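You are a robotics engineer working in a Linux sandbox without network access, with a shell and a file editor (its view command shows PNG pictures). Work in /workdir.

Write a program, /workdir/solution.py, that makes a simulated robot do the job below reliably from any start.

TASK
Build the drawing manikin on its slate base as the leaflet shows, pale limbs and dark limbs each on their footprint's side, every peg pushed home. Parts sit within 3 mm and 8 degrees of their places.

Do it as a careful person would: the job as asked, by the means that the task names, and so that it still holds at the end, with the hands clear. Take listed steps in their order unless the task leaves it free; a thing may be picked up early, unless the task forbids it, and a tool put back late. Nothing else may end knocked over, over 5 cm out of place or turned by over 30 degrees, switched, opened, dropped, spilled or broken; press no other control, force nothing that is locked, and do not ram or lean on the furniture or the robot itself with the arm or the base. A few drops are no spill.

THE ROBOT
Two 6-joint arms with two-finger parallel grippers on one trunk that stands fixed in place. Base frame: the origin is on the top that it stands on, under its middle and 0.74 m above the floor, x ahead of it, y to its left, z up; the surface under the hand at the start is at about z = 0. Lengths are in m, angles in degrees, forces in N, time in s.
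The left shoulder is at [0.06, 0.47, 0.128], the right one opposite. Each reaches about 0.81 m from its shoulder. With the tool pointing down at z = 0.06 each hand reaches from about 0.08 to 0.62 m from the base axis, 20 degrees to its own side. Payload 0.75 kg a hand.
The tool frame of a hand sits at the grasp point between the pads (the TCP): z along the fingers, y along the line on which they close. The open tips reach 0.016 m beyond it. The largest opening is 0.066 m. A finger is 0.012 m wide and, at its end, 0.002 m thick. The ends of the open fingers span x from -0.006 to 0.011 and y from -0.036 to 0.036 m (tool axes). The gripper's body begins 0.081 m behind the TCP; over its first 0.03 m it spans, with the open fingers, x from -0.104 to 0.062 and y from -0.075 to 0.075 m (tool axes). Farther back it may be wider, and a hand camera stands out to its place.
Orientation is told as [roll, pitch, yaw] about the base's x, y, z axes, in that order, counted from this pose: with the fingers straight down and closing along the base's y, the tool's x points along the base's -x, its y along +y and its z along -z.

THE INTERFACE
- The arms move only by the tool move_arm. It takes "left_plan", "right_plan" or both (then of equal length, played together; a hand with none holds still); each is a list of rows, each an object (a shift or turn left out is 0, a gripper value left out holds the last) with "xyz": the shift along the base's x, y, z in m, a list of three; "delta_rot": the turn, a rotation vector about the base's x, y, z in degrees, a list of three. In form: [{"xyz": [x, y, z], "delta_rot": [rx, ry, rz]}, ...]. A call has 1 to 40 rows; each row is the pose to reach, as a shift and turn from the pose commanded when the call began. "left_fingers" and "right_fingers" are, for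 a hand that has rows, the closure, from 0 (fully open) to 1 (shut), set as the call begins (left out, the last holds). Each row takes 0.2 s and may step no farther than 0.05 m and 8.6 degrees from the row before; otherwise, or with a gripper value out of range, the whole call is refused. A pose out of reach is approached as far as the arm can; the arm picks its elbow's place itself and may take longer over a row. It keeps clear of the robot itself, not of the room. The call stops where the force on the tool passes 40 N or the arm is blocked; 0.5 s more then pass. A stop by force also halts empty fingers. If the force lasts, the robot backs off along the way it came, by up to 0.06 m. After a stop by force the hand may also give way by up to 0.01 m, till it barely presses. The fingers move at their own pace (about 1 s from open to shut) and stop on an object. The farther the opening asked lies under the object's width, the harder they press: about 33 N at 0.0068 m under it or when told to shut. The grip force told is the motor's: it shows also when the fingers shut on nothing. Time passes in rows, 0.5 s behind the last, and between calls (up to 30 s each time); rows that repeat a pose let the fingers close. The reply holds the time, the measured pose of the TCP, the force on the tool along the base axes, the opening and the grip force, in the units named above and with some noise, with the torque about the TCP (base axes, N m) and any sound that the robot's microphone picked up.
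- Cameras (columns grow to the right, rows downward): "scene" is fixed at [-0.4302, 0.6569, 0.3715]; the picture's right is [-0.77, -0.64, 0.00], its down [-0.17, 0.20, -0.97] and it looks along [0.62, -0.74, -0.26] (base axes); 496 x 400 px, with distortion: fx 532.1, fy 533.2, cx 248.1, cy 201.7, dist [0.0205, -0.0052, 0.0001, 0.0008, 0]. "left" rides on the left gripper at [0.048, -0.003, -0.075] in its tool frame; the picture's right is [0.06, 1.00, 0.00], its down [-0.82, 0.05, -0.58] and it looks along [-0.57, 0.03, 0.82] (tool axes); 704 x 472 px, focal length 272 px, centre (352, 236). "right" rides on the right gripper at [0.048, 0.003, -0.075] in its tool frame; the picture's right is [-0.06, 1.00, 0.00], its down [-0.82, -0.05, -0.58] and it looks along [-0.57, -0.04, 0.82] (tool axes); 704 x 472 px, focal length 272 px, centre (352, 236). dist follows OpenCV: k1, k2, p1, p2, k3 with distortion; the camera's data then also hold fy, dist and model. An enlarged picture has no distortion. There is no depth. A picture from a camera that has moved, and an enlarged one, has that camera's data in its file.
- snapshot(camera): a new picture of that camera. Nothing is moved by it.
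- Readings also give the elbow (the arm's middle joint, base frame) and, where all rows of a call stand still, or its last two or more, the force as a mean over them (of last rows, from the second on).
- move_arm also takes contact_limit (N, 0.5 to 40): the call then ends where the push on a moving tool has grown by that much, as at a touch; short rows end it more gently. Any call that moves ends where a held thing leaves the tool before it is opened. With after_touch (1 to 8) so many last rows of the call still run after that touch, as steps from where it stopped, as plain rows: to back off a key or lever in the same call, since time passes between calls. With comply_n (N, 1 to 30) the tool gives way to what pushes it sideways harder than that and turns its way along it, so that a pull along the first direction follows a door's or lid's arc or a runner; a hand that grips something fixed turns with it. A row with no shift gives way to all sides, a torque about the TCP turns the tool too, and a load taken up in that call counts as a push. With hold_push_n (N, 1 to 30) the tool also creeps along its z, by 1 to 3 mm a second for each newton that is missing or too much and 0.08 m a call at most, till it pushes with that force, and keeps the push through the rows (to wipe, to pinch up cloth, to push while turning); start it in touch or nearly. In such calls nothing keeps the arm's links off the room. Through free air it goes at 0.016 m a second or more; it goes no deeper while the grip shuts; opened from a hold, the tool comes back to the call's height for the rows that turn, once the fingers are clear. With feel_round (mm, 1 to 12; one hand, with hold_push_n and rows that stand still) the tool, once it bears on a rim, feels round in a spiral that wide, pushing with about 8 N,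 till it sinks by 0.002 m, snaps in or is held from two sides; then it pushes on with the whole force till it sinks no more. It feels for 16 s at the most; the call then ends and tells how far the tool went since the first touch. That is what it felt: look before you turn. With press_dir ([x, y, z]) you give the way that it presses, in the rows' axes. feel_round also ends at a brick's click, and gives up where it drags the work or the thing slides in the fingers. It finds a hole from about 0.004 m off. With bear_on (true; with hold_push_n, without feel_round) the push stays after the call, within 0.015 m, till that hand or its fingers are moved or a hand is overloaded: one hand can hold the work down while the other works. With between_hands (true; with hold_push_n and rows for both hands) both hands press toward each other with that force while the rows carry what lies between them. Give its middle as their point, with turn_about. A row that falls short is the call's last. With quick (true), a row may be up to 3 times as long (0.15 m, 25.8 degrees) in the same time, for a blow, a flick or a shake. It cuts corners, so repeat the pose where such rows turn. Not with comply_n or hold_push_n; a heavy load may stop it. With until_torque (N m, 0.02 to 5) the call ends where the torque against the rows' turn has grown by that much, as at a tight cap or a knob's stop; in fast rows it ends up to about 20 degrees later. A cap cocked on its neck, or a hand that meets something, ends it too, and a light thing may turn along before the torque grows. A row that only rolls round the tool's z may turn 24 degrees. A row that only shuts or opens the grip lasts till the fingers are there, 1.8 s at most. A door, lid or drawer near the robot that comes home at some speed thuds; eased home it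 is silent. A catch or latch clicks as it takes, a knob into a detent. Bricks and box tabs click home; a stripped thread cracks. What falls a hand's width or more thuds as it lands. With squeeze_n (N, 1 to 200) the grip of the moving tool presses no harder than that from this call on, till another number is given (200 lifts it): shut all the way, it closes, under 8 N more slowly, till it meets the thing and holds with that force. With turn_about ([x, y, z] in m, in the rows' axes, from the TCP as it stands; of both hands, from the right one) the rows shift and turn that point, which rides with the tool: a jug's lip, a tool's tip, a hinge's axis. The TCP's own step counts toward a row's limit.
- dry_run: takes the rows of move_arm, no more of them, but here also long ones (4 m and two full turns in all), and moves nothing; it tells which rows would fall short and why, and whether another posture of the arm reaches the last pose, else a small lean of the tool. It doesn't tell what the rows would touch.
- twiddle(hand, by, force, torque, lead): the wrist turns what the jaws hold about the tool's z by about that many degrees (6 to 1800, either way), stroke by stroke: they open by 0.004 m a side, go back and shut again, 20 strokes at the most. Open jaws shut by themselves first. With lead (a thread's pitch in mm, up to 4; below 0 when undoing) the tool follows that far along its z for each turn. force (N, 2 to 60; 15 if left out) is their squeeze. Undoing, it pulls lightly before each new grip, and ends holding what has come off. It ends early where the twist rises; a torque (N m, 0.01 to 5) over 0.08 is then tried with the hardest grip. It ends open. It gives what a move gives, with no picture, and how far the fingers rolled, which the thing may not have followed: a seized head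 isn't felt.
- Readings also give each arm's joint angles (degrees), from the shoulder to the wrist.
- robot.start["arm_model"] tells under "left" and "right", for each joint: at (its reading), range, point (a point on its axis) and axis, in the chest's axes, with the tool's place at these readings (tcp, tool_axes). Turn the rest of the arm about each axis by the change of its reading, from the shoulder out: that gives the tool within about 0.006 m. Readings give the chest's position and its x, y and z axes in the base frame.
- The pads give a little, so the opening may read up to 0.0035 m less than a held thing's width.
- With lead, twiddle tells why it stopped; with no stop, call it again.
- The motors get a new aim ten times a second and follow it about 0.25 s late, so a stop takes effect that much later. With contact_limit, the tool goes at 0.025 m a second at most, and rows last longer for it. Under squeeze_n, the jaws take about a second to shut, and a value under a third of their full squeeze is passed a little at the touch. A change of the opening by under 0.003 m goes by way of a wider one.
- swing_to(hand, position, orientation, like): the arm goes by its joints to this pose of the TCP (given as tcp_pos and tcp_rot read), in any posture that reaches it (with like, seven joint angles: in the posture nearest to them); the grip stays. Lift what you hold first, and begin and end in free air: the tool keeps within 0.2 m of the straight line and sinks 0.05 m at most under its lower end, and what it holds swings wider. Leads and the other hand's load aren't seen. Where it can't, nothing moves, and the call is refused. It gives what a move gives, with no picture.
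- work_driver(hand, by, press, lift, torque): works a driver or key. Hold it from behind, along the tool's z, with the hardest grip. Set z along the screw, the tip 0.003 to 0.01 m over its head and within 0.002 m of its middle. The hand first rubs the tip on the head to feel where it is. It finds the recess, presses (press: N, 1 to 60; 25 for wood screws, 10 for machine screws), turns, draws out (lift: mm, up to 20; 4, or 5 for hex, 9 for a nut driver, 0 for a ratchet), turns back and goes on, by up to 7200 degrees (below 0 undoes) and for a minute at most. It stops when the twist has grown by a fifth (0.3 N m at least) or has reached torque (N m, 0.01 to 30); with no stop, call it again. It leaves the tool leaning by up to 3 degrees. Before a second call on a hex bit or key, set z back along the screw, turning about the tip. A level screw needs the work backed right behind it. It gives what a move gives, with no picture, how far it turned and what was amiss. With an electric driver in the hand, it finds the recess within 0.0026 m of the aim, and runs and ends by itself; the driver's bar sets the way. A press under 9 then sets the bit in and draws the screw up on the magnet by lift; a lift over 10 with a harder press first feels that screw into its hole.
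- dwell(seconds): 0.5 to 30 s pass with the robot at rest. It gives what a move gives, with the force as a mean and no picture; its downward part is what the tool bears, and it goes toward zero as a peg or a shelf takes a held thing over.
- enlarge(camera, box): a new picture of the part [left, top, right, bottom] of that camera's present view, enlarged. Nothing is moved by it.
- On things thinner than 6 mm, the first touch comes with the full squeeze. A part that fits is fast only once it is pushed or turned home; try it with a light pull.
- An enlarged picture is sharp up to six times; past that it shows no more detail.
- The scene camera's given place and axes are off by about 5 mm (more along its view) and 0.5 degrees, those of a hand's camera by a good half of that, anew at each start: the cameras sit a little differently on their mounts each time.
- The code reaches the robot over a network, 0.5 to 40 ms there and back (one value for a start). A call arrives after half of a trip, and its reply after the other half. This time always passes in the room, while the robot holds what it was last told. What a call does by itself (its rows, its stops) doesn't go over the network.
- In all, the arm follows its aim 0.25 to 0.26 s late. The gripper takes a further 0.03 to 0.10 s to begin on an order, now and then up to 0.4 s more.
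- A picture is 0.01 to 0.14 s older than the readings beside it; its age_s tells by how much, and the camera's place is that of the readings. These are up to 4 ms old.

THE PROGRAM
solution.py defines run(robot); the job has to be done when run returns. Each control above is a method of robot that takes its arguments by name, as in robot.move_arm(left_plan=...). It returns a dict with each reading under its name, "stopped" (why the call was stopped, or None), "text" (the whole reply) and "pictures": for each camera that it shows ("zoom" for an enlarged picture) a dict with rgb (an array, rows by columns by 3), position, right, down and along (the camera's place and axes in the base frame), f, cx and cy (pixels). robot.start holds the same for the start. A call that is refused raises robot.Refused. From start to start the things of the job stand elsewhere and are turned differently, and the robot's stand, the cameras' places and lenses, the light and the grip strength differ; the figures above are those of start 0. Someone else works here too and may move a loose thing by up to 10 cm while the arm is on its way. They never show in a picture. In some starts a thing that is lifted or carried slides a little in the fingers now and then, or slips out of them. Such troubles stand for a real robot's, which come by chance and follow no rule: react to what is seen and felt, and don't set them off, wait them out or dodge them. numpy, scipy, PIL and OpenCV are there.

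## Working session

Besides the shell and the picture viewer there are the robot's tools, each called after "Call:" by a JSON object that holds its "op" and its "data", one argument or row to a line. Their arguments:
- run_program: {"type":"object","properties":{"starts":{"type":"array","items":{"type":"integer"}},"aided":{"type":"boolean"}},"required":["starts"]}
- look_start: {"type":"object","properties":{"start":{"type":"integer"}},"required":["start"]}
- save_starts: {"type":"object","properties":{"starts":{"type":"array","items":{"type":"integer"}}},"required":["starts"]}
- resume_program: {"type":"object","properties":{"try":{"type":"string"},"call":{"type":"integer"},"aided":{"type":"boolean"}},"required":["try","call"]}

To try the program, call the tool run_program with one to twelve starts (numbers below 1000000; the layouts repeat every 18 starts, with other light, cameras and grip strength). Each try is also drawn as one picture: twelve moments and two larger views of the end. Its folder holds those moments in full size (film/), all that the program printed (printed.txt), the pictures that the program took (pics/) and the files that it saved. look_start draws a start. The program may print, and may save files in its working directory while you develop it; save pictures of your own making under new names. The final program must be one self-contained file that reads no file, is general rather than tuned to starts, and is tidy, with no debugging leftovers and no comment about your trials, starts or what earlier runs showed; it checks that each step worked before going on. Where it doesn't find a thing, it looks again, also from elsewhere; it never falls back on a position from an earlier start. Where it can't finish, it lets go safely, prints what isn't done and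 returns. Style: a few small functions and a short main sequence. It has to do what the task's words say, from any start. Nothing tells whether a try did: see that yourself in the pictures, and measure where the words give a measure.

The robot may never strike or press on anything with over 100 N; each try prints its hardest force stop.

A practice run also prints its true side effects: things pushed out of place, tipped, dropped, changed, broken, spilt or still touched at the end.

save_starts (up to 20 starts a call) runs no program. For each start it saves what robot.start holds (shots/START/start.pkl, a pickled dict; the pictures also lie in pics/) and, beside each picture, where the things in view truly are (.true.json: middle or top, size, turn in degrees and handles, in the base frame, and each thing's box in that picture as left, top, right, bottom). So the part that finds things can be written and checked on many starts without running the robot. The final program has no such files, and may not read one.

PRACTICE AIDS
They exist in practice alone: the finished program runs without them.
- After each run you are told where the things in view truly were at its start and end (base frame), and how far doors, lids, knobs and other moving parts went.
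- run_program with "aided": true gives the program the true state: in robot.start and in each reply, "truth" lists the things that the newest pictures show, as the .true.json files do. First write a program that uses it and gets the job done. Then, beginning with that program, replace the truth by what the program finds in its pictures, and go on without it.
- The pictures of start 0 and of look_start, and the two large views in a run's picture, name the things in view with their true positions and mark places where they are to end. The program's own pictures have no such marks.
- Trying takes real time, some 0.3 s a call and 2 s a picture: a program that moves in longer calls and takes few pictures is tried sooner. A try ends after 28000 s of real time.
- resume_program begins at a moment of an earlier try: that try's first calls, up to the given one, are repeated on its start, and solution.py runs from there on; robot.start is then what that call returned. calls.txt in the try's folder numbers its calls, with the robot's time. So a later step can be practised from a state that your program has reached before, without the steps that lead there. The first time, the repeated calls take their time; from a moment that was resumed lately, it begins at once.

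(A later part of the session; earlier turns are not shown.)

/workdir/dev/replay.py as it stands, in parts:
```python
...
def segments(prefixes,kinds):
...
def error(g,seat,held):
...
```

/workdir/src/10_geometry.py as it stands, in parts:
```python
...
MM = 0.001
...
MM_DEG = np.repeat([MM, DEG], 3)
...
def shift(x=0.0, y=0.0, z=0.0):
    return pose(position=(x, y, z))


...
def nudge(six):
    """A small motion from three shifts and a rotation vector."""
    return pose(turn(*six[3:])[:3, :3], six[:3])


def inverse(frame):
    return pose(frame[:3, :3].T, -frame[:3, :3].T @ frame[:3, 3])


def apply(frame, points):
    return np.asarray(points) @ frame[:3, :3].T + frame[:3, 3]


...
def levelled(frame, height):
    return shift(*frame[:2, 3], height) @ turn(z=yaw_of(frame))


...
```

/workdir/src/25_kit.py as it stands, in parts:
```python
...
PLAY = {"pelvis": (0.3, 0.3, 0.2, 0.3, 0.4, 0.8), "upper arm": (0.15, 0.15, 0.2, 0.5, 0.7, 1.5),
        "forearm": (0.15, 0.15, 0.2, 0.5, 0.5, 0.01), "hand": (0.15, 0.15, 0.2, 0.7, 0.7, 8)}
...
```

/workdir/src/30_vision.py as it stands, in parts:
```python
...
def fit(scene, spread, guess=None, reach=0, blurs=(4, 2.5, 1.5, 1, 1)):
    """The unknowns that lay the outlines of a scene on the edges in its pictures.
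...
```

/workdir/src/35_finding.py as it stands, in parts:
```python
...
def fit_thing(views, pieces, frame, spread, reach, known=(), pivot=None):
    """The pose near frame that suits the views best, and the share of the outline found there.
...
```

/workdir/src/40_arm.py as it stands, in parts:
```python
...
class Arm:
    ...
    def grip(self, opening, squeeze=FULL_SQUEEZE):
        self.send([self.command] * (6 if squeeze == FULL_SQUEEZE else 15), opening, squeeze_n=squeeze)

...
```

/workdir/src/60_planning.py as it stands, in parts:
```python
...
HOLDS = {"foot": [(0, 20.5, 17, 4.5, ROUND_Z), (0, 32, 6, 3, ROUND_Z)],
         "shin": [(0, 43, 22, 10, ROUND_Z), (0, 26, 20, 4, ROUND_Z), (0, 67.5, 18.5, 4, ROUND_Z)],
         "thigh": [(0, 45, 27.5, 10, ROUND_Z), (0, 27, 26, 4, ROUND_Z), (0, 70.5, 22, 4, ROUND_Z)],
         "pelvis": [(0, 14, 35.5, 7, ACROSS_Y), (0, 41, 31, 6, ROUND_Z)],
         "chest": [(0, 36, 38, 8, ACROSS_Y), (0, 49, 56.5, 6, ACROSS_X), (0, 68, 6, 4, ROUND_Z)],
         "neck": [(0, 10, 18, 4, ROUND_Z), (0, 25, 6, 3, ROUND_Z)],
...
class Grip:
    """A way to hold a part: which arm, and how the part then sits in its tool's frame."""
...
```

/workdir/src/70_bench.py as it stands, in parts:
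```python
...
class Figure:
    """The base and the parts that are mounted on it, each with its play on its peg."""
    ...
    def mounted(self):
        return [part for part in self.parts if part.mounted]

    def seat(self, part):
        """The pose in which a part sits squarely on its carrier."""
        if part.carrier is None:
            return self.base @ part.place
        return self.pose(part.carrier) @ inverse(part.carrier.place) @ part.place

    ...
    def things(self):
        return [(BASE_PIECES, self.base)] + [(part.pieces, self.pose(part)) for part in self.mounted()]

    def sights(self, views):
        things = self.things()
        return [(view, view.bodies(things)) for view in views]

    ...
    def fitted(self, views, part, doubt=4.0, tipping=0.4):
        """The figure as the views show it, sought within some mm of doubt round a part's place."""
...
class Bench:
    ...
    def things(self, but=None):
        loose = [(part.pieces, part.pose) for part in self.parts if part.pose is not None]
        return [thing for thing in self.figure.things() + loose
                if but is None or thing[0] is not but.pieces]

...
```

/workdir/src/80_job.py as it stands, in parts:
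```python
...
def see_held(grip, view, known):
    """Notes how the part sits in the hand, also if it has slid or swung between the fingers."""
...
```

View /tmp/a.png

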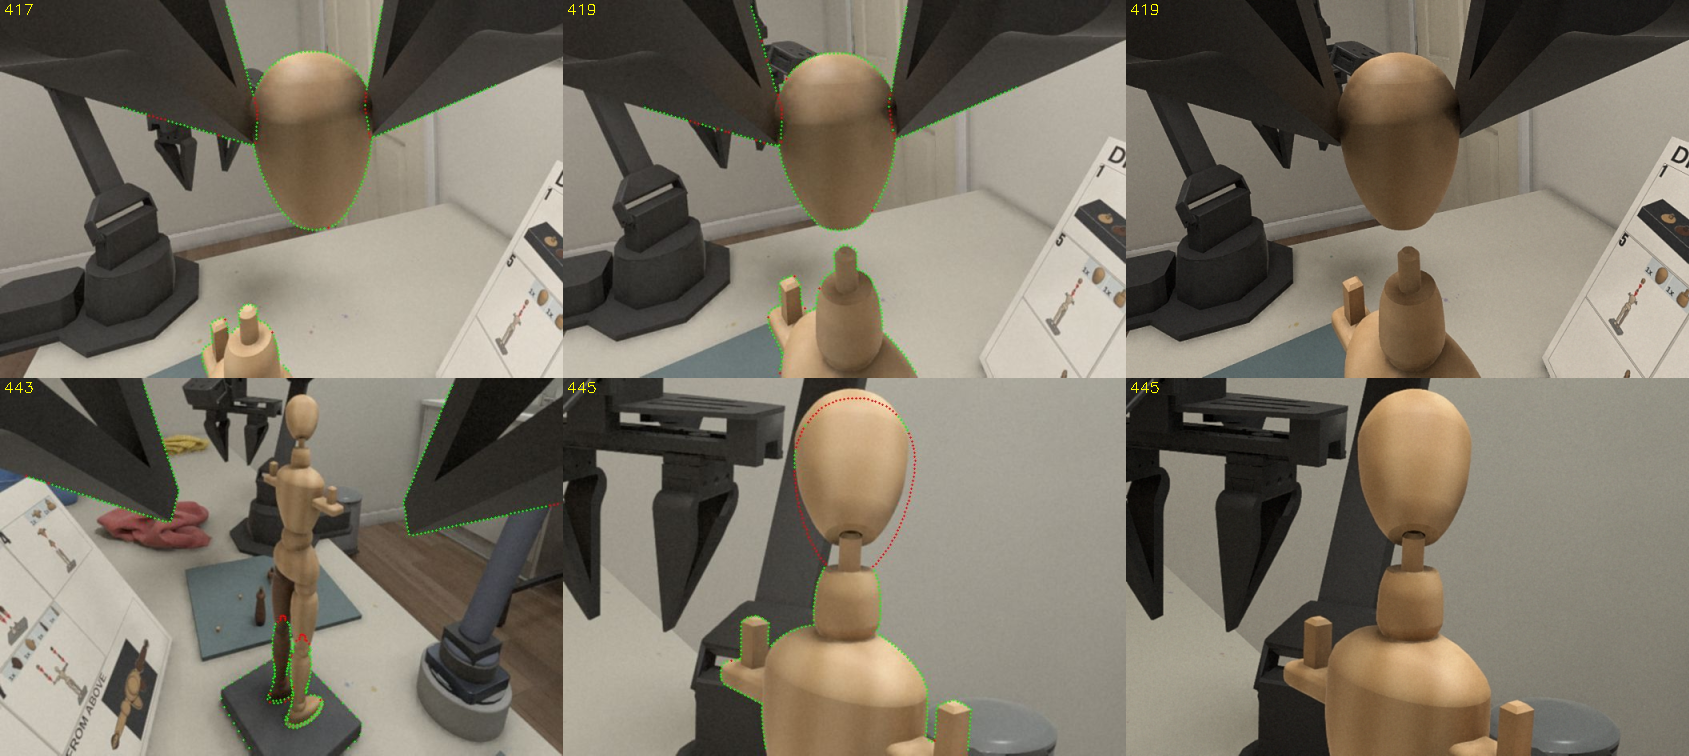

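View /tmp/b.png

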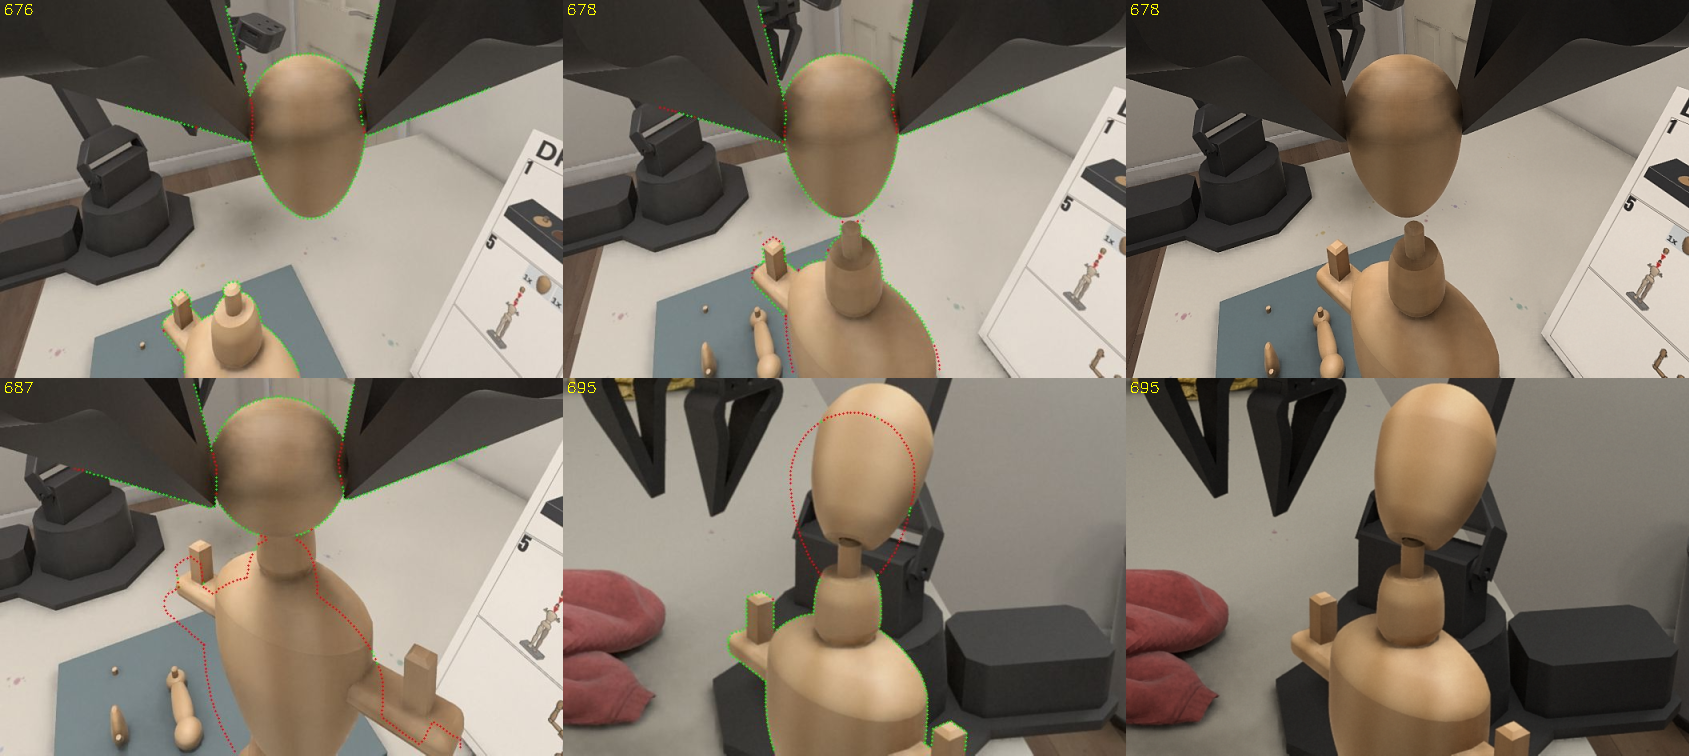

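```bash
cd /workdir && cat dev/bias3.py dev/replay.py dev/env.py; for r in runs/038* runs/039* runs/041*; do awk -v r=$r '/===== head/{f=1} f&&/\] grip/{g=$4} f&&/\] figure/{n++; if(n==2){print substr(r,6),g,$0; exit}}' $r/dbg.txt | cut -c1-90; done
```

```text
"""true minus believed offset of socket over peg (outward, y, z) before the touch"""
exec(open('/workdir/dev/env.py').read())
import collections
R=collections.defaultdict(list)
def nm(p): return ('%s manikin %s'%(p.tone,p.kind)) if p.place[0,3] else 'manikin '+p.kind
def mid(p): V=np.vstack([c for c,_ in p.pieces]);return (V.min(0)+V.max(0))/2
def tp(t,p): T=turn(z=t['yaw']*DEG);T[:3,3]=np.array(t['centre'])-T[:3,:3]@mid(p);return T
for r in sorted(g for a in sys.argv[1].split(',') for g in glob.glob('/workdir/runs/'+a+'*')):
    D=load(r);TT=[];T={t['name']:t for t in D['start']['truth']}
    for l in D['log']: T=dict(T,**{t['name']:t for t in l.get('reply',{}).get('truth',[])});TT.append(T)
    for s in open(r+'/dbg.txt').read().split('=====')[1:]:
        p=PARTS[re.sub(r' \d+','',s.split('\n')[0]).strip()];E=[]
        if p.carrier is None: continue
        for l in s.split('\n'):
            n=np.array(re.findall(r'-?\d+\.?\d*',l),float)
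            if 'MISSED' in l or 'TROUBLE' in l: break
            if '] grip' in l: side=l.split()[2]
            if '] down' in l and 0.8<n[3]-p.peg_length*1e3<12:
                T=TT[int(n[0])-1]
                if nm(p) not in T or nm(p.carrier) not in T or T[nm(p)]['centre'][2]<.06: continue
                seat=tp(T[nm(p.carrier)],p.carrier)@inverse(p.carrier.place)@p.place
                if p.kind=='pelvis': continue
                e=change(seat,tp(T[nm(p)],p))[:3]*1e3-n[1:4]
                E.append(apply(turn(z=-T['manikin base']['yaw']*DEG),e)*[-SIDES[side],1,1])
        if E and np.abs(np.mean(E,0)).max()<9:
            R[p.name].append(np.mean(E,0))
            if len(sys.argv)>2 and sys.argv[2] in p.name: print(r[-11:],p.name,np.mean(E,0),'MISS' if 'MISSED' in s or 'peg for' in s else '')
for k,v in R.items(): print('%15s'%k,len(v),np.mean(v,0),np.std(v,0))
"""offline replay of the estimators on logged pictures"""
exec(open('/workdir/dev/env.py').read())
import collections
def dbg(*a): pass
def nm(p): return ('%s manikin %s'%(p.tone,p.kind)) if p.place[0,3] else 'manikin '+p.kind
def mid(p): V=np.vstack([c for c,_ in p.pieces]);return (V.min(0)+V.max(0))/2
def tp(t,p): T=turn(z=t['yaw']*DEG);T[:3,3]=np.array(t['centre'])-T[:3,:3]@mid(p);return T
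def segments(prefixes,kinds):
    for r in sorted(g for a in prefixes.split(',') for g in glob.glob('/workdir/runs/'+a+'*')):
        P,_,D=pictures(r);TT=[];T={t['name']:t for t in D['start']['truth']};ST=state(r);done=set()
        for l in D['log']: T=dict(T,**{t['name']:t for t in l.get('reply',{}).get('truth',[])});TT.append(T)
        for s in open(r+'/dbg.txt').read().split('=====')[1:]:
            name,k=s.split('\n')[0].strip().rsplit(' ',1);S=ST[int(k)];S.update(S.get('bench',{}));parts=kit();p=[x for x in parts if x.name==name][0]
            if p.kind not in kinds or name in done: continue
            C=collections.defaultdict(list)
            for l in s.split('\n')[1:]:
                if not l.startswith('[') or len(l.split())<2: continue
                C[l.split()[1]].append(int(l[1:l.index(']')]))
                if '] grip' in l: side=l.split()[2]
            if len(C['figure'])<2 or len(C['locate'])!=2 or C['seen']: continue
            done.add(name)
            for x,d in zip(parts,S['parts']): x.pose=d['pose'];x.mounted=parts.index(x)<parts.index(p)
            for x in parts:
                if x.mounted: x.pose=None
            a=S['arms'][list(SIDES).index(side)]
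            yield dict(r=r,P=P,S=S,C=C,parts=parts,p=p,side=side,TT=TT,text=s,view=lambda n:cal_view(P[n],S),mount=a['mount'],
                tool=lambda n:forward(side,joints_for(side,read_pose(D['log'][n-1]['reply'],side))+a['offset']))
def error(g,seat,held):
    p=g['p'];E=[]
    for n in g['C']['down']:
        m=change(seat,g['tool'](n)@held)[:3]*1e3;T=g['TT'][n-1]
        if m[2]-p.peg_length*1e3<1 or nm(p) not in T or nm(p.carrier) not in T: break
        e=change(tp(T[nm(p.carrier)],p.carrier)@inverse(p.carrier.place)@p.place,tp(T[nm(p)],p))[:3]*1e3-m
        E.append(apply(turn(z=-T['manikin base']['yaw']*DEG),e)*[-SIDES[g['side']],1,1])
    return np.mean(E,0) if E else np.full(3,np.nan)
import glob,pickle,sys,os,json
exec(''.join(open(f).read() for f in sorted(glob.glob('/workdir/src/*.py'))))
np.set_printoptions(precision=2,suppress=True,linewidth=200)
U6=np.r_[[1000]*3,[1/DEG]*3]
def rundir(p): return p if os.path.isdir(p) else sorted(glob.glob("/workdir/runs/"+p+"*"))[0]
def load(p): return pickle.load(open(rundir(p)+'/log.pkl','rb'))
def track(p,side):
    """per call: (n, joint rows commanded, joints read, force, entry)"""
    D=load(p);cmd=read_pose(D['start'],side);out=[]
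    for n,l in enumerate(D['log']):
        if 'reply' not in l: continue
        k=l['kw']
        if l['name']=='swing_to' and k['hand']==side: rows=[read_pose({side+'_tcp_pos':k['position'],side+'_tcp_rot':k['orientation']},side)]
        elif l['name']=='move_arm' and side+'_plan' in k: rows=[changed(cmd,np.r_[r['xyz'],np.radians(r['delta_rot'])]) for r in k[side+'_plan']]
        else: continue
        r=l['reply'];out.append((n+1,np.array([joints_for(side,c) for c in [cmd]+rows]),joints_for(side,read_pose(r,side)),np.array(r.get(side+'_mean force',r[side+'_contact_force'])),l));cmd=rows[-1]
    return out
def pictures(p):
    """call number -> picture dict (with rgb, camera, last reading), and the merged truth"""
    run=rundir(p);D=load(p);files=[f for f in sorted(glob.glob(run+'/pics/*.png'),key=lambda f:int(os.path.basename(f).split('_')[0])) if not os.path.basename(f).startswith('000')]
    out={};last=D['start'];truth={t['name']:t for t in last.get('truth',[])};k=0
    for n,l in enumerate(D['log']):
        r=l.get('reply')
        if not r: continue
        if 'left_tcp_pos' in r: last=r
        truth.update({t['name']:t for t in r.get('truth',[])})
        if r['pics']: out[n+1]=dict(list(r['pics'].values())[0],file=files[k],cam=l['kw'].get('camera'),last=last,truth=dict(truth));k+=1
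    return out,truth,D
def view_of(c):
    v=View(dict(c,rgb=cv2.imread(c['file'])[:,:,::-1]))
    if c['cam'] in SIDES: v.joints=joints_for(c['cam'],read_pose(c['last'],c['cam']));v.width=c['last'][c['cam']+'_width']
    return v
def show(ims,cols,sc=1):
    ims=[cv2.resize(np.clip(i,0,255).astype('u1'),None,fx=sc,fy=sc,interpolation=cv2.INTER_AREA) for i in ims];ims=[i if i.ndim==3 else np.dstack([i]*3) for i in ims]
    while len(ims)%cols: ims.append(ims[0]*0)
    cv2.imwrite('/tmp/a.png',np.vstack([np.hstack(ims[i:i+cols]) for i in range(0,len(ims),cols)])[:,:,::-1])
def overlay(view,bodies,r=1):
    im=np.clip(view.image,0,255).astype('u1').copy();o=Outline(view,bodies);b=o.match(1.2)[1]
    for p,w in zip(view.pixels(o.points),b): cv2.circle(im,(int(round(p[0])),int(round(p[1]))),r,(0,255,0) if w>0.35 else (255,0,0),-1)
    return im
def truepose(t,pieces):
    V=np.vstack([c for c,_ in pieces]);mid=(V.min(0)+V.max(0))/2;T=turn(z=t['yaw']*DEG);T[:3,3]=np.array(t['centre'])-T[:3,:3]@mid;T[2,3]=t['foot_top_z'][0];return T
if os.path.exists('/tmp/a.png'): os.remove('/tmp/a.png')
def state(p):
    S=pickle.load(open(rundir(p)+'/states.pkl','rb'));return {k:pickle.loads(v) for k,v in S.items()}
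def cal_view(c,S):
    """calibrated view of a logged picture; .tool = tool pose"""
    side=c['cam'];a=S['arms'][list(SIDES).index(side)];v=view_of(c);st=S['start']
    told=inverse(forward(side,joints_for(side,read_pose(st,side))))@camera_pose(st['pictures'][side])
    v.tool=forward(side,v.joints+a['offset']);v.camera=v.tool@a['mount'];v.white=a['white'];v.riders=[(finger_pieces(v.width),inverse(a['mount']))];return v
PARTS={p.name:p for p in kit()}
038_start38 35.00 [374] figure [-0.01 -0.19  0.08  0.15 -0.01 -0.14] 0.77 pp(0.0,0.0,0.0,-
038_start40 40.00 [409] figure [-0.    1.29 -0.79 -0.32  0.11  0.25] 0.80 pp(-0.0,-0.1,-0.
038_start41 40.00 [371] figure [-0.   -0.13  0.05  0.07 -0.04  0.05] 0.83 pp(0.0,0.0,-0.0,
038_start42 40.00 [432] figure [-0.02 -0.36  0.57 -0.04  0.02 -0.01] 0.81 pp(0.0,-0.0,-0.0
038_start43 35.00 [414] figure [ 0.31  2.37 -2.26 -0.18  0.2  -0.28] 0.65 pp(-0.0,-0.1,-0.
038_start44 35.00 [371] figure [ 0.16  1.08 -0.82 -0.04  0.07 -0.14] 0.73 pp(-0.0,-0.0,-0.
038_start46 35.00 [376] figure [-0.11  1.07 -0.93 -0.07 -0.13 -0.17] 0.68 pp(-0.0,0.0,-0.1
038_start48 35.00 [393] figure [ 0.04  1.2  -1.48 -0.08  0.12  0.22] 0.83 pp(-0.0,-0.1,-0.
038_start49 40.00 [356] figure [-0.06  0.73 -0.42 -0.12  0.03  0.12] 0.70 pp(-0.0,-0.1,0.0
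038_start50 40.00 [367] figure [-0.02 -0.68  0.33 -0.15  0.07 -0.21] 0.79 pp(0.0,-0.0,-0.1
038_start52 40.00 [467] figure [ 0.02 -0.12 -0.23 -0.1   0.06 -0.08] 0.83 pp(-0.0,-0.0,-0.
038_start53 35.00 [380] figure [ 0.14  0.56 -0.62 -0.05  0.09  0.03] 0.76 pp(-0.0,-0.0,-0.
039_start54 35.00 [394] figure [ 0.19 -2.47  2.37  0.07 -0.02 -0.56] 0.75 pp(0.0,0.1,-0.0,
039_start59 40.00 [396] figure [-0.01 -0.03 -0.18 -0.02  0.   -0.  ] 0.84 pp(-0.0,0.0,-0.0
039_start61 35.00 [369] figure [ 0.15  1.38 -1.63 -0.06  0.09 -0.21] 0.80 pp(-0.0,-0.1,-0.
039_start66 25.00 [467] figure [ 0.16  0.5  -0.38 -0.3  -0.02  0.08] 0.79 pp(-0.0,0.0,-0.1
039_start67 35.00 [371] figure [ 0.01  0.03  0.24 -0.03  0.06  0.  ] 0.76 pp(0.0,-0.1,0.1,
039_start68 35.00 [400] figure [-0.03 -0.87  0.87 -0.01 -0.03 -0.38] 0.82 pp(0.0,0.0,-0.1,
039_start69 30.00 [443] figure [-0.07  0.45 -0.48 -0.04  0.12  0.02] 0.67 pp(-0.0,-0.0,-0.
039_start70 30.00 [808] figure [-0.03  1.28 -1.92 -0.17  0.23  0.22] 0.77 pp(-0.0,-0.1,-0.
041_start72 35.00 [375] figure [ 0.04 -0.49  0.75  0.04 -0.04 -0.03] 0.84 pp(0.0,0.1,-0.1,
041_start73 35.00 [382] figure [-0.11  0.04 -0.07 -0.06 -0.13 -0.07] 0.78 pp(-0.0,0.1,-0.1
041_start75 40.00 [405] figure [-0.02  0.83 -0.8  -0.02 -0.   -0.07] 0.79 pp(-0.0,-0.0,-0.
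041_start77 40.00 [369] figure [ 0.03 -0.1   0.04  0.05  0.02  0.04] 0.84 pp(0.0,-0.0,-0.0
041_start79 35.00 [394] figure [ 0.14  2.62 -2.89 -0.29  0.02 -0.09] 0.76 pp(-0.0,-0.0,-0.
041_start81 40.00 [399] figure [-0.23 -1.1   1.12  0.05 -0.06 -0.13] 0.82 pp(0.0,0.1,-0.0,
041_start83 35.00 [372] figure [-0.01  0.61 -0.57 -0.13  0.01  0.13] 0.83 pp(-0.0,-0.0,-0.
041_start84 50.00 [419] figure [-0.14 -3.72  2.51 -0.06 -0.12 -0.68] 0.68 pp(0.0,0.1,-0.1,
041_start85 35.00 [433] figure [-0.21  2.16 -2.25 -0.16  0.02  0.34] 0.75 pp(-0.0,-0.1,-0.
041_start87 40.00 [398] figure [ 0.41  0.44 -1.59  0.07  0.08  0.16] 0.69 pp(-0.0,0.0,0.1,
041_start88 40.00 [678] figure [-0.3  -3.17  3.05 -0.02 -0.2  -1.2 ] 0.66 pp(0.0,0.1,-0.1,
041_start89 35.00 [381] figure [ 0.16  0.66 -0.73 -0.07  0.05  0.1 ] 0.82 pp(-0.0,-0.0,-0.
```

```bash
cd /workdir && export OMP_NUM_THREADS=1 && ls -d runs/03* | sed 's/runs.//;s/_start.*//' | uniq -c | tr '\n' ' '; for r in 030 031 032 033 034 035 036 037 039; do echo -n "$r:$(grep -l 'vs truth' runs/${r}_*/dbg.txt | wc -l) "; done; echo; cat src/30_vision.py | sed -n 60,232p
```

```text
      1 030       1 031       2 032       8 033       6 034       5 035       6 036       6 037      12 038       8 039 030:0 031:0 032:2 033:8 034:6 035:5 036:6 037:6 039:8 

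def paint(view, hulls):
    """For each pixel the body and the tone that lie in front, counted from one."""
    labels = np.zeros((*view.size[::-1], 2), np.uint8)
    for number, tone, corners in hulls:
        polygon = np.round(view.pixels(corners) * 16).astype(np.int32)
        cv2.fillConvexPoly(labels, polygon, (number + 1, tone + 1), shift=4)
    return labels


def walk_round(view, corners, gap):
    """Evenly spaced points on a convex outline, with their outward normals in the picture."""
    after = np.roll(corners, -1, 0)
    sides = view.pixels(after) - view.pixels(corners)
    lengths = np.hypot(*sides.T) + 1e-9
    way = np.r_[0, np.cumsum(lengths)]
    gap = min(gap, way[-1] / 16)
    stops = np.arange(gap / 2, way[-1], gap)
    i = np.searchsorted(way, stops) - 1
    share = ((stops - way[i]) / lengths[i])[:, None]
    share = share * corners[i, 2:] / (share * corners[i, 2:] + (1 - share) * after[i, 2:])
    normals = sides[i, ::-1] * [1, -1] / lengths[i, None]
    return corners[i] + share * (after[i] - corners[i]), normals


class Outline:
    """The points at which the bodies ought to show an edge in a view."""

    def __init__(self, view, bodies):
        hulls = silhouettes(view, bodies)
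        labels = paint(view, hulls)
        rows = [np.zeros((0, 8))]
        for number, tone, corners in hulls:
            points, normals = walk_round(view, corners, 12 if TONES[tone] == "slate" else 5)
            pixels = view.pixels(points)
            framed = ((pixels > 5) & (pixels < view.size - 6)).all(1)
            points, normals, pixels = points[framed], normals[framed], pixels[framed]
            inner, near, far = (labels[tuple(np.round(pixels + d * normals).astype(int).T[::-1])]
                                for d in (-1, 2, 4))
            clear = (inner == (number + 1, tone + 1)).all(1)
            for blocker in (tone + 1, TONES.index("finger") + 1):
                clear &= (near[:, 1] != blocker) & (far[:, 1] != blocker)
            weight = edge_trust(apply(inverse(bodies[number][1]), points), TONES[tone]) * clear
            tags = np.tile([number, tone], (len(points), 1))
            rows.append(np.c_[points, normals, weight, tags][weight > 0])
        rows = np.vstack(rows)
        self.view, self.points, self.normals = view, rows[:, :3], rows[:, 3:5]
        self.weight, self.body, self.tone = rows[:, 5], *rows[:, 6:].T.astype(int)

    def edges(self, reach):
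        """Offsets along each normal, in half pixels, and how clear an edge lies at each."""
        offsets = np.arange(-reach - 4, reach + 4.1, 0.5)
        normals = self.normals[:, None, None]
        grid = (self.view.pixels(self.points)[:, None, None] + offsets[:, None, None] * normals
                + np.arange(-2, 3)[:, None] * normals[..., ::-1] * [-1, 1])
        colours = cv2.remap(self.view.image, grid.reshape(len(grid), -1, 2).astype(np.float32),
                            None, cv2.INTER_LINEAR, borderMode=cv2.BORDER_REPLICATE)
        colours = colours.reshape(*grid.shape[:3], 3).mean(2)
        slope = np.linalg.norm(gaussian_filter1d(colours, 1.6, axis=1, order=1), axis=2)
        before, here, after = slope[:, 7:-9], slope[:, 8:-8], slope[:, 9:-7]
        peak = (here > before) & (here >= maximum_filter1d(slope, 7, axis=1)[:, 8:-8])
        fine = 0.25 * (before - after) / np.minimum(before - 2 * here + after, -1e-6)
        logs = np.log(gaussian_filter1d(colours, 1.2, axis=1) + 10)
        inside, step = logs[:, 4:-12], logs[:, 4:-12] - logs[:, 12:-4]
        contrast = step.mean(2) ** 2 + 27 * step.var(2)
        woody = np.clip((inside[..., 0] - inside[..., 2] - 0.05) / 0.2, 0.1, 1)
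        # Dark wood is glossy: its rim looks grey, but still darker than a light ground.
        shaded = (self.tone[:, None] == TONES.index("dark")) & (step.mean(2) < 0)
        woody[shaded] = np.maximum(woody[shaded], 0.75)
        woody[np.isin(self.tone, [TONES.index("slate"), TONES.index("finger")])] = 1
        return offsets[8:-8] + fine * peak, peak * woody * contrast / (contrast + 0.04)

    def match(self, blur):
        """For each point the offset of the likeliest edge and the belief in it."""
        if not len(self.points):
            return np.zeros(0), np.zeros(0)
        offsets, clarity = self.edges(int(3 * blur + 1))
        belief = clarity * np.exp(-0.5 * (offsets / blur) ** 2)
        best = np.arange(len(belief)), belief.argmax(1)
        return offsets[best], belief[best]

    def levers(self):
        """How far each point moves along its normal as its body shifts and turns."""
        depth = self.points[:, 2:]
        along = -(self.normals * self.points[:, :2]).sum(1, keepdims=True) / depth
        push = np.hstack([self.normals, along]) * self.view.focal / depth
        return np.hstack([push, np.cross(self.points, push)])


def edge_trust(local, tone):
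    """Rims that may lie in their own shadow count little; of a finger only the blade counts."""
    x, _, z = local.T
    if tone == "finger":
        return 1.0 * ((z > -18 * MM) | ((x < 0.33 * z - 6 * MM) & (z > -38 * MM)))
    return np.where(z < 1.5 * MM, 0.2, 1.0) * (0.5 if tone == "slate" else 1.0)


def motions(scene, guess, spread):
    """For each view, how its bodies shift and turn with one spread of each unknown."""
    def frames(values):
        return [np.array([frame for _, frame in bodies]) for _, bodies in scene(values)]

    undo = [np.linalg.inv(stack) for stack in frames(guess)]
    tried = [frames(guess + 1e-3 * step) for step in np.diag(spread)]
    result = []
    for i, back in enumerate(undo):
        d = np.array([trial[i] for trial in tried]) @ back
        six = np.concatenate([d[..., :3, 3], d[..., [2, 0, 1], [1, 2, 0]]], axis=2) / 1e-3
        result.append(six.transpose(1, 2, 0))
    return result


def best_draw(outlines, slopes, start, reach):
    """The step, in spreads, that lays the most outline points on edges within reach."""
    clarity = np.vstack([o.edges(reach)[1] * o.weight[:, None] for o in outlines if len(o.points)])
    few = slice(None, None, len(clarity) // 300 + 1)
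    clarity, slopes = np.pad(clarity[few], ((0, 0), (1, 1))), np.vstack(slopes)[few]
    rows, random = np.arange(len(slopes)), np.random.default_rng(0)
    steps = np.zeros((1, len(start)))
    scatter = np.eye(len(start))
    for blur in reach / 8 * 0.6 ** np.arange(4):
        drawn = random.normal(size=(3000, len(start))) @ scatter.T
        steps = np.vstack([steps, steps[random.integers(len(steps), size=3000)] + drawn])
        field = gaussian_filter1d(maximum_filter1d(clarity, int(3 * blur) | 1, axis=1), 1.5 * blur)
        field[:, [0, -1]] = 0
        columns = np.clip(np.round(2 * (steps @ slopes.T + reach)) + 1, 0, 4 * reach + 2)
        score = field[rows, columns.astype(int)].mean(1) - 0.003 * ((start + steps) ** 2).sum(1)
        steps = steps[np.argsort(-score)[:25]]
        stiffness = slopes.T @ slopes / len(slopes) / (0.6 * blur) ** 2 + 2 * np.eye(len(start))
        scatter = np.linalg.cholesky(np.linalg.inv(stiffness))
    return steps[0]


def fit(scene, spread, guess=None, reach=0, blurs=(4, 2.5, 1.5, 1, 1)):
    """The unknowns that lay the outlines of a scene on the edges in its pictures.

    scene(unknowns) lists (view, bodies); the unknowns are expected within their spread of zero.
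    With a reach (pixels) the outlines are first sought that far from where they are guessed.
    """
    spread = np.asarray(spread, float)
    guess = np.zeros(len(spread)) if guess is None else np.array(guess, float)
    for blur in (None,) * bool(reach) + tuple(blurs):
        outlines = [Outline(view, bodies) for view, bodies in scene(guess)]
        if not any(len(o.points) for o in outlines):
            break
        slopes = [np.einsum("ij,ijk->ik", o.levers(), motion[o.body])
                  for o, motion in zip(outlines, motions(scene, guess, spread))]
        if blur is None:
            guess += spread * best_draw(outlines, slopes, guess / spread, reach)
            continue
        stiffness, pull = np.eye(len(spread)), -guess / spread
        for outline, slope in zip(outlines, slopes):
            offset, belief = outline.match(blur)
            weight = belief * outline.weight / blur**2
            # Blur and gloss make a body look a little fatter or thinner; that is not its distance.
            member = outline.body[:, None] == np.unique(outline.body)
            swell = (weight * slope.T) @ member / (weight @ member + 1 / SWELL**2)
            weighted = weight * (slope.T - swell @ member.T)
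            stiffness, pull = stiffness + weighted @ slope, pull + weighted @ offset
        guess += spread * np.linalg.solve(stiffness, pull)
    return guess


def support(sights, numbers):
    """The share of these bodies' outlines that lies on edges, over a list of (view, bodies)."""
    found = total = 0.0
    for view, bodies in sights:
        outline = Outline(view, bodies)
        weight = outline.weight * np.isin(outline.body, numbers)
        found, total = found + weight @ outline.match(1.2)[1], total + weight.sum()
    return found / (total + 3)
```

```bash
cd /workdir && export OMP_NUM_THREADS=1 && cat > dev/rep2.py <<'E'
exec(open('/workdir/dev/replay.py').read())
def fitted2(self, views, part, doubt=4.0, tipping=0.4, unsure=0.3):
    spreads = {other: np.array(PLAY.get(other.kind, (0.2,) * 6)) for other in self.mounted() if other.kind in PLAY or other is part}
    for other, spread in spreads.items():
        spread[4] = tipping if other.kind == "pelvis" else spread[4]
    spread = np.ravel(np.array([(doubt,) * 3 + (0.3, 0.3, 0.5), *spreads.values(),(unsure,)*3+(.001,)*3]) * MM_DEG)
    def varied(values):
        first, *others, slip = np.pad(values, (0, len(spread) - len(values))).reshape(-1, 6)
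        base = self.base @ part.place @ nudge(first) @ inverse(part.place)
        return Figure(self.parts, base, zip(spreads, others)),Figure(self.parts, shift(*slip[:3])@base, zip(spreads, others))
    def scene(values):
        a,b=varied(values);return b.sights(views[:-1])+a.sights(views[-1:])
    rough = fit(scene, spread[:12], reach=60, blurs=(4,))
    x=fit(scene, spread, np.pad(rough, (0, len(spread) - len(rough))))
    fitted2.slip=x[-6:-3]*1e3
    return varied(x)[0]
R=collections.defaultdict(list)
for g in segments(sys.argv[1],sys.argv[2].split(',')):
    p=g['p'];C=g['C'];n1,n2=C['figure'][:2]
    v1,v2=g['view'](n1),g['view'](n2)
    # the held pose as the run had it: from the first 'down' line is not available, so redo it
    a,b=C['locate'];S=g['S'];fig=Figure(g['parts'],levelled(S['base'],0));others=fig.things()+[(x.pieces,x.pose) for x in g['parts'] if x.pose is not None and x is not p]
    fr=fit_thing([g['view'](a)],p.pieces,p.pose,(5,5,2.5,.2,.2,5),60,others)[0]
    fr=fit_thing([g['view'](a),g['view'](b)],p.pieces,fr,(2,2,2.5,.2,.2,2),20,others)[0]
    class A: pass
    arm=A();arm.side=g['side'];arm.pose=g['tool'](C['width'][0]);arm.mount=g['mount']
    hold=HOLDS[p.kind][0];grip=Grip(arm,p,hold,np.eye(4),0,hold[3]);grip.held=inverse(arm.pose)@fr
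    grip.held=shift(y=-apply(grip.held,[hold[0]*MM,0,hold[1]*MM])[1])@grip.held
    try:
        arm.pose=v1.tool;v1.riders.append((p.pieces,inverse(arm.mount)@grip.held));f1=fig.fitted([v1],p);see_held(grip,v1,f1.things())
        arm.pose=v2.tool;v2.riders.append((p.pieces,inverse(arm.mount)@grip.held));f2=f1.fitted([v1,v2],p);see_held(grip,v2,f2.things())
    except Trouble: continue
    F=dict(one=f1,joint=f2,two=f1.fitted([v2],p),s1=fitted2(f1,[v1,v2],p,unsure=.1),s3=fitted2(f1,[v1,v2],p,unsure=.3))
    E={k:error(g,f.seat(p),grip.held) for k,f in F.items()}
    if np.isnan(E['one']).any() or np.abs(E['joint']).max()>9: continue
    print(g['r'][-11:],p.name,*['%s %s'%(k,np.round(e,1)) for k,e in E.items()],np.round(fitted2.slip,1),flush=True)
    for k,e in E.items(): R[p.kind,k].append(e)
for k,v in R.items(): print('SUM',k,len(v),np.mean(v,0),np.std(v,0),'rms',np.sqrt(np.mean(np.square(v),0)))
E
(python3 dev/rep2.py 032,033,034,035,036,037,039 head > /tmp/r_head.txt 2>&1 &) ; timeout 550 python3 dev/rep2.py 032,033,034,035,036,037,039 neck > /tmp/r_neck.txt 2>&1; sleep 5; cat /tmp/r_head.txt; grep SUM /tmp/r_neck.txt
```

```text
033_start15 head one [0.2 0.7 0. ] joint [ 0.3  0.6 -0.3] two [ 0.3  0.5 -0.3] s1 [ 0.3  0.5 -0.2] s3 [ 0.4  0.4 -0.2] [0.1 0.2 0.2]
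034_start15 head one [-0. -1. -0.] joint [-0.  -0.9 -0. ] two [-0.1 -0.6 -0.3] s1 [-0.  -0.8 -0.2] s3 [-0.1 -0.7 -0.3] [-0.2 -0.1 -0. ]
039_start54 head one [-0.3 -0.2  0.1] joint [ 2.  -0.9  2.4] two [ 0.1  0.5 -0.1] s1 [ 1.2 -0.4  1.4] s3 [0.2 0.4 0.1] [-0.7  0.1  0.1]
039_start59 head one [-0.2 -0.1 -0.2] joint [-0.2 -0.1 -0.4] two [-0.2 -0.1 -0.6] s1 [-0.2 -0.1 -0.4] s3 [-0.2 -0.1 -0.5] [-0.   0.2  0.2]
039_start68 head one [ 0.5 -1.3  0.5] joint [ 1.3 -1.7  1.3] two [ 0.6 -0.9  0. ] s1 [ 1.  -1.5  0.9] s3 [ 0.7 -1.1  0.3] [-0.3  0.1  0.1]
SUM ('head', 'one') 5 [ 0.02 -0.39  0.08] [0.29 0.73 0.22] rms [0.29 0.83 0.23]
SUM ('head', 'joint') 5 [ 0.68 -0.63  0.61] [0.82 0.79 1.08] rms [1.07 1.01 1.24]
SUM ('head', 'two') 5 [ 0.14 -0.13 -0.26] [0.28 0.55 0.2 ] rms [0.31 0.57 0.33]
SUM ('head', 's1') 5 [ 0.46 -0.45  0.28] [0.56 0.65 0.72] rms [0.72 0.79 0.77]
SUM ('head', 's3') 5 [ 0.21 -0.21 -0.12] [0.31 0.58 0.28] rms [0.37 0.62 0.31]
SUM ('neck', 'one') 26 [-0.14 -0.03 -0.44] [0.45 0.41 0.35] rms [0.47 0.41 0.56]
SUM ('neck', 'joint') 26 [nan nan nan] [nan nan nan] rms [nan nan nan]
SUM ('neck', 'two') 26 [-0.32  0.02 -0.64] [0.39 0.37 0.29] rms [0.51 0.37 0.71]
SUM ('neck', 's1') 26 [-0.24 -0.01 -0.55] [0.43 0.36 0.45] rms [0.5  0.36 0.71]
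SUM ('neck', 's3') 26 [-0.28  0.   -0.58] [0.4  0.36 0.29] rms [0.49 0.36 0.65]
```

```bash
cd /workdir && export OMP_NUM_THREADS=1 && sed -i "s/if np.isnan(E\['one'\]).any() or/if np.isnan(list(E.values())).any() or/; s/s1=fitted2(f1,\[v1,v2\],p,unsure=.1),s3=fitted2(f1,\[v1,v2\],p,unsure=.3)/s2=fitted2(f1,[v1,v2],p,unsure=.2),s5=fitted2(f1,[v1,v2],p,unsure=.5)/" dev/rep2.py && (python3 dev/rep2.py 032,033,034,035,036,037,039 "forearm,hand" > /tmp/r_a.txt 2>&1 &) ; timeout 570 python3 dev/rep2.py 032,033,034,035,036,037,039 "chest,neck,upper arm" > /tmp/r_b.txt 2>&1; grep SUM /tmp/r_a.txt /tmp/r_b.txt; wc -l /tmp/r_?.txt
```

```text
   59 /tmp/r_a.txt
   79 /tmp/r_b.txt
  138 total
```

```bash
cd /workdir && export OMP_NUM_THREADS=1; (python3 dev/rep2.py 033,034,037,039 "shin,thigh" > /tmp/r_c.txt 2>&1 &); sleep 500; cat > dev/rsum.py <<'E'
import sys,re,numpy as np,collections
R=collections.defaultdict(list)
for f in sys.argv[1:]:
    for l in open(f):
        if 'one [' not in l: continue
        kind=re.sub('pale |dark ','',l[12:l.index(' one')].strip())
        for k,v in re.findall(r'(\w+) \[([^\]]*)\]',l): R[kind,k].append(np.array(v.split(),float))
np.set_printoptions(precision=2,suppress=True)
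for k,v in R.items():
    v=np.array(v);h=np.hypot(v[:,0],v[:,1]);print('%10s %5s'%k,len(v),'mean',v.mean(0),'std',v.std(0),'lateral rms %.2f top'%np.sqrt((h**2).mean()),np.sort(h)[-3:])
E
python3 dev/rsum.py /tmp/r_[abc].txt
```

```text
   forearm   one 48 mean [ 0.69 -0.13  0.58] std [0.6  0.47 0.62] lateral rms 1.04 top [1.89 2.   2.08]
   forearm joint 48 mean [ 0.42 -0.06 -0.21] std [0.66 0.53 1.09] lateral rms 0.94 top [1.55 1.57 1.86]
   forearm   two 48 mean [ 0.56 -0.21  0.05] std [0.51 0.42 0.46] lateral rms 0.89 top [1.49 1.5  1.84]
   forearm    s2 48 mean [ 0.53 -0.18 -0.02] std [0.55 0.38 0.56] lateral rms 0.87 top [1.53 1.56 1.64]
   forearm    s5 48 mean [ 0.56 -0.18  0.  ] std [0.58 0.39 0.48] lateral rms 0.91 top [1.64 1.64 1.7 ]
      hand   one 28 mean [ 0.04 -0.05  0.72] std [0.7  0.48 0.58] lateral rms 0.85 top [1.43 1.53 1.63]
      hand joint 28 mean [-0.02 -0.06  0.52] std [0.74 0.33 0.54] lateral rms 0.82 top [1.32 1.41 1.53]
      hand   two 28 mean [-0.03 -0.04  0.44] std [0.6  0.31 0.4 ] lateral rms 0.68 top [1.14 1.21 1.3 ]
      hand    s2 28 mean [ 0.02 -0.04  0.51] std [0.58 0.32 0.33] lateral rms 0.66 top [1.12 1.24 1.3 ]
      hand    s5 28 mean [ 0.06 -0.05  0.5 ] std [0.56 0.31 0.35] lateral rms 0.64 top [1.1  1.12 1.14]
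     chest   one 19 mean [-0.07  0.34 -0.25] std [0.58 0.41 0.59] lateral rms 0.79 top [1.14 1.14 1.2 ]
     chest joint 19 mean [-0.35  0.21 -0.64] std [0.68 0.42 1.16] lateral rms 0.90 top [1.2  1.43 1.58]
     chest   two 19 mean [-0.04  0.22 -0.01] std [0.42 0.42 0.55] lateral rms 0.63 top [0.82 0.92 1.04]
     chest    s2 19 mean [-0.19  0.19 -0.39] std [0.56 0.41 0.89] lateral rms 0.74 top [1.   1.12 1.24]
     chest    s5 19 mean [-0.08  0.21 -0.16] std [0.49 0.41 0.64] lateral rms 0.68 top [0.92 1.02 1.04]
      neck   one 20 mean [-0.06  0.03 -0.39] std [0.4  0.37 0.32] lateral rms 0.55 top [0.8  0.85 0.92]
      neck joint 20 mean [-0.14  0.02 -0.5 ] std [0.44 0.36 0.63] lateral rms 0.59 top [0.78 0.95 1.3 ]
      neck   two 20 mean [-0.25  0.11 -0.67] std [0.35 0.32 0.28] lateral rms 0.54 top [0.92 0.94 0.95]
      neck    s2 20 mean [-0.2   0.09 -0.57] std [0.34 0.31 0.28] lateral rms 0.51 top [0.81 0.85 0.95]
      neck    s5 20 mean [-0.21  0.1  -0.61] std [0.34 0.31 0.27] lateral rms 0.51 top [0.85 0.89 0.92]
 upper arm   one 40 mean [-0.04  0.15 -0.32] std [0.54 0.38 0.64] lateral rms 0.68 top [1.02 1.14 1.65]
 upper arm joint 40 mean [-0.14  0.15 -0.38] std [0.59 0.38 0.43] lateral rms 0.73 top [1.17 1.27 1.61]
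 upper arm   two 40 mean [ 0.08  0.21 -0.38] std [0.58 0.44 0.38] lateral rms 0.76 top [1.06 1.26 1.34]
 upper arm    s2 40 mean [-0.09  0.14 -0.39] std [0.5  0.39 0.38] lateral rms 0.65 top [1.03 1.2  1.42]
 upper arm    s5 40 mean [-0.06  0.12 -0.38] std [0.45 0.41 0.38] lateral rms 0.62 top [0.85 0.95 1.53]
      shin   one 42 mean [-0.2   0.08  0.26] std [0.38 0.5  0.69] lateral rms 0.66 top [1.2 1.2 1.3]
      shin joint 42 mean [-0.28  0.07  0.34] std [0.39 0.44 0.76] lateral rms 0.65 top [1.06 1.14 1.17]
      shin   two 42 mean [-0.31  0.03  0.4 ] std [0.42 0.37 0.7 ] lateral rms 0.64 top [1.2  1.22 1.27]
      shin    s2 42 mean [-0.3   0.04  0.39] std [0.4  0.38 0.7 ] lateral rms 0.63 top [1.1  1.12 1.2 ]
      shin    s5 42 mean [-0.3   0.03  0.4 ] std [0.41 0.38 0.7 ] lateral rms 0.64 top [1.1  1.2  1.22]
     thigh   one 41 mean [0.17 0.19 0.31] std [0.63 0.48 0.61] lateral rms 0.83 top [1.46 1.5  1.6 ]
     thigh joint 41 mean [0.11 0.11 0.05] std [0.72 0.48 0.85] lateral rms 0.88 top [1.58 1.84 1.9 ]
     thigh   two 41 mean [0.21 0.11 0.16] std [0.64 0.45 0.5 ] lateral rms 0.82 top [1.48 1.53 1.8 ]
     thigh    s2 41 mean [0.19 0.11 0.22] std [0.62 0.47 0.52] lateral rms 0.81 top [1.41 1.53 1.6 ]
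     thigh    s5 41 mean [0.18 0.1  0.21] std [0.6  0.47 0.53] lateral rms 0.78 top [1.41 1.5  1.53]
```

```bash
cd /workdir && for r in runs/038* runs/039* runs/041*; do awk -v r=$r '/=====/{p=$3" "$4} /MISSED/{printf "%s MISS %s\n",substr(r,6),p} /RESEAT/{printf "%s RESEAT %s\n",substr(r,6),p}' $r/dbg.txt; done | sed 's/ [0-9]*$//' | uniq -c; python3 dev/bias3.py 037,039 forearm | head -34;  grep -h -B6 "TROUBLE" runs/041_start79/dbg.txt runs/041_start85/dbg.txt | cut -c1-200; grep -m1 -B4 TROUBLE runs/041_start88/dbg.txt
```

```text
      1 038_start43 MISS chest
      1 038_start43 MISS head
      1 038_start43 RESEAT pale forearm
      2 038_start43 MISS dark hand
      2 038_start50 MISS dark hand
      1 038_start53 MISS dark forearm
      1 039_start54 RESEAT head
      1 039_start61 MISS head
      2 039_start66 MISS chest
      1 039_start67 RESEAT dark hand
      1 039_start68 RESEAT dark forearm
      1 041_start72 RESEAT pale hand
      1 041_start73 MISS dark hand
      1 041_start75 RESEAT dark hand
      1 041_start79 MISS chest
      1 041_start85 RESEAT pale upper
      1 041_start87 MISS chest
      1 041_start87 MISS dark forearm
037_start12 pale forearm [0.67 0.09 0.67] 
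037_start12 dark forearm [ 1.79 -0.7   0.12] 
037_start16 pale forearm [ 0.55 -0.63 -0.44] 
037_start16 dark forearm [ 1.35  1.22 -1.81] 
037_start17 pale forearm [0.77 0.14 0.22] 
037_start17 dark forearm [ 1.66 -0.31  0.61] 
/037_start2 pale forearm [ 0.54 -0.07 -0.87] 
/037_start2 dark forearm [ 2.02 -0.65  1.19] 
/037_start7 pale forearm [ 1.46  0.84 -1.74] 
/037_start7 dark forearm [ 0.91 -0.64 -0.44] 
039_start54 pale forearm [ 1.18 -0.42  0.6 ] 
039_start54 dark forearm [ 1.62 -0.91  0.95] 
039_start59 pale forearm [ 0.29  0.86 -0.66] 
039_start59 dark forearm [ 1.6  -0.57  1.01] 
039_start66 pale forearm [ 0.1   0.29 -1.34] 
039_start66 dark forearm [ 2.19 -0.41  0.49] 
039_start67 pale forearm [0.85 0.32 0.22] 
039_start67 dark forearm [ 0.36  0.25 -1.51] 
039_start68 pale forearm [-0.64 -0.08 -0.78] 
039_start68 dark forearm [ 1.93 -0.33  0.96] 
039_start69 pale forearm [ 0.61 -0.03 -0.11] 
039_start69 dark forearm [ 1.44  0.7  -1.2 ] 
039_start70 pale forearm [-0.07  0.09 -2.18] 
039_start70 dark forearm [ 0.76  0.62 -1.43] 
      dark shin 13 [-0.35 -0.12  0.13] [0.52 0.48 0.7 ]
     pale thigh 12 [-0.44  0.13 -0.27] [0.4  0.48 0.64]
     dark thigh 13 [0.47 0.03 0.01] [0.32 0.39 0.65]
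          chest 13 [-0.17  0.13 -0.44] [0.69 0.42 1.02]
           neck 13 [-0.25 -0.08 -0.65] [0.69 0.43 0.89]
 pale upper arm 14 [-0.28  0.38 -0.43] [0.54 0.41 0.35]
 dark upper arm 12 [ 0.21  0.08 -0.35] [0.83 0.35 0.54]
   pale forearm 12 [ 0.53  0.12 -0.53] [0.54 0.42 0.87]
   dark forearm 12 [ 1.47 -0.14 -0.09] [0.52 0.65 1.08]
      pale hand 11 [ 0.63 -0.17  0.58] [0.73 0.35 0.94]
[636] down [ 0.63 -0.95  5.76  0.02 -0.22 -0.07] 0.00 [2.5, 10.2, 9.0] 
[637] sunk 0.17 5.76 0.80 
[638] down [-0.02 -0.24  2.35 -0.16  0.13 -0.09] 0.00 [-2.9, -9.5, -13.1] 
[639] down [ 0.07 -0.86 -0.58 -0.12 -0.03  0.05] 0.00 [4.7, 11.3, 12.0] 
[641] sunk 0.43 -0.68 0.81 
[644] route 0.00 22.00 114.00
[646] TROUBLE the base is not in sight
--
[10] offsets [165.77 -11.35] [-71.11  -0.     0.72  -0.51   2.24  -0.12  -0.13   0.     0.     0.     0.     0.     0.  ] 0.42
[12] offsets [164.69 -10.52] [-71.03   0.     0.4    0.03   2.13  -0.31  -0.27   0.     0.     0.     0.     0.     0.  ] 0.62
[14] offsets [164.03 -11.08] [-70.92  -0.     0.45  -0.05   2.04  -0.28  -0.39   0.     0.     0.     0.     0.     0.  ] 0.77
[16] offsets [164.   -10.78] [-70.79   0.     0.47  -0.12   2.03  -0.18  -0.5    0.     0.     0.     0.     0.     0.  ] 0.81
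[18] offsets [164.08 -11.05] [-70.77   0.     0.53  -0.21   2.02  -0.16  -0.5    0.     0.     0.     0.     0.     0.  ] 0.82
[20] NOTE move_arm {'stopped': 'stopped in row 6 (right hand): the arm was blocked; the commanded pose is now the measured one', 'stops so far': 1, 'stopped in row 6 (right hand)': 'the arm was blocke
[20] TROUBLE stopped in row 6 (right hand): the arm was blocked; the commanded pose is now the measured one
--
[319] NOTE move_arm {'stops so far': 1}
[320] NOTE move_arm {'stops so far': 1}
[320] grasp err [ 0.22  0.42  0.32  0.01 -0.28 -0.14]
[321] NOTE move_arm {'stops so far': 1}
[321] width 36.50 38.00
[322] NOTE move_arm {'stopped': 'stopped in row 12 (right hand): the held thing left the tool; the commanded pose is now the measured one', 'stops so far': 1, 'stopped in row 12 (right hand)': 'the he
[322] TROUBLE stopped in row 12 (right hand): the held thing left the tool; the commanded pose is now the measured one
[135] figure [ 0.25 -0.54  0.85  0.02 -0.05  0.05] 0.57 
[135] held [-0.18 -0.02  0.54 -0.08  0.2  -0.02] 0.84
[137] figure [-0.62 -1.1  -1.94 -0.36  0.22 -0.18] 0.43 
[137] held [ 0.22 -0.05  0.3  -0.09 -0.04  0.06] 0.77
[137] TROUBLE the peg for the pale shin is not where it was
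```

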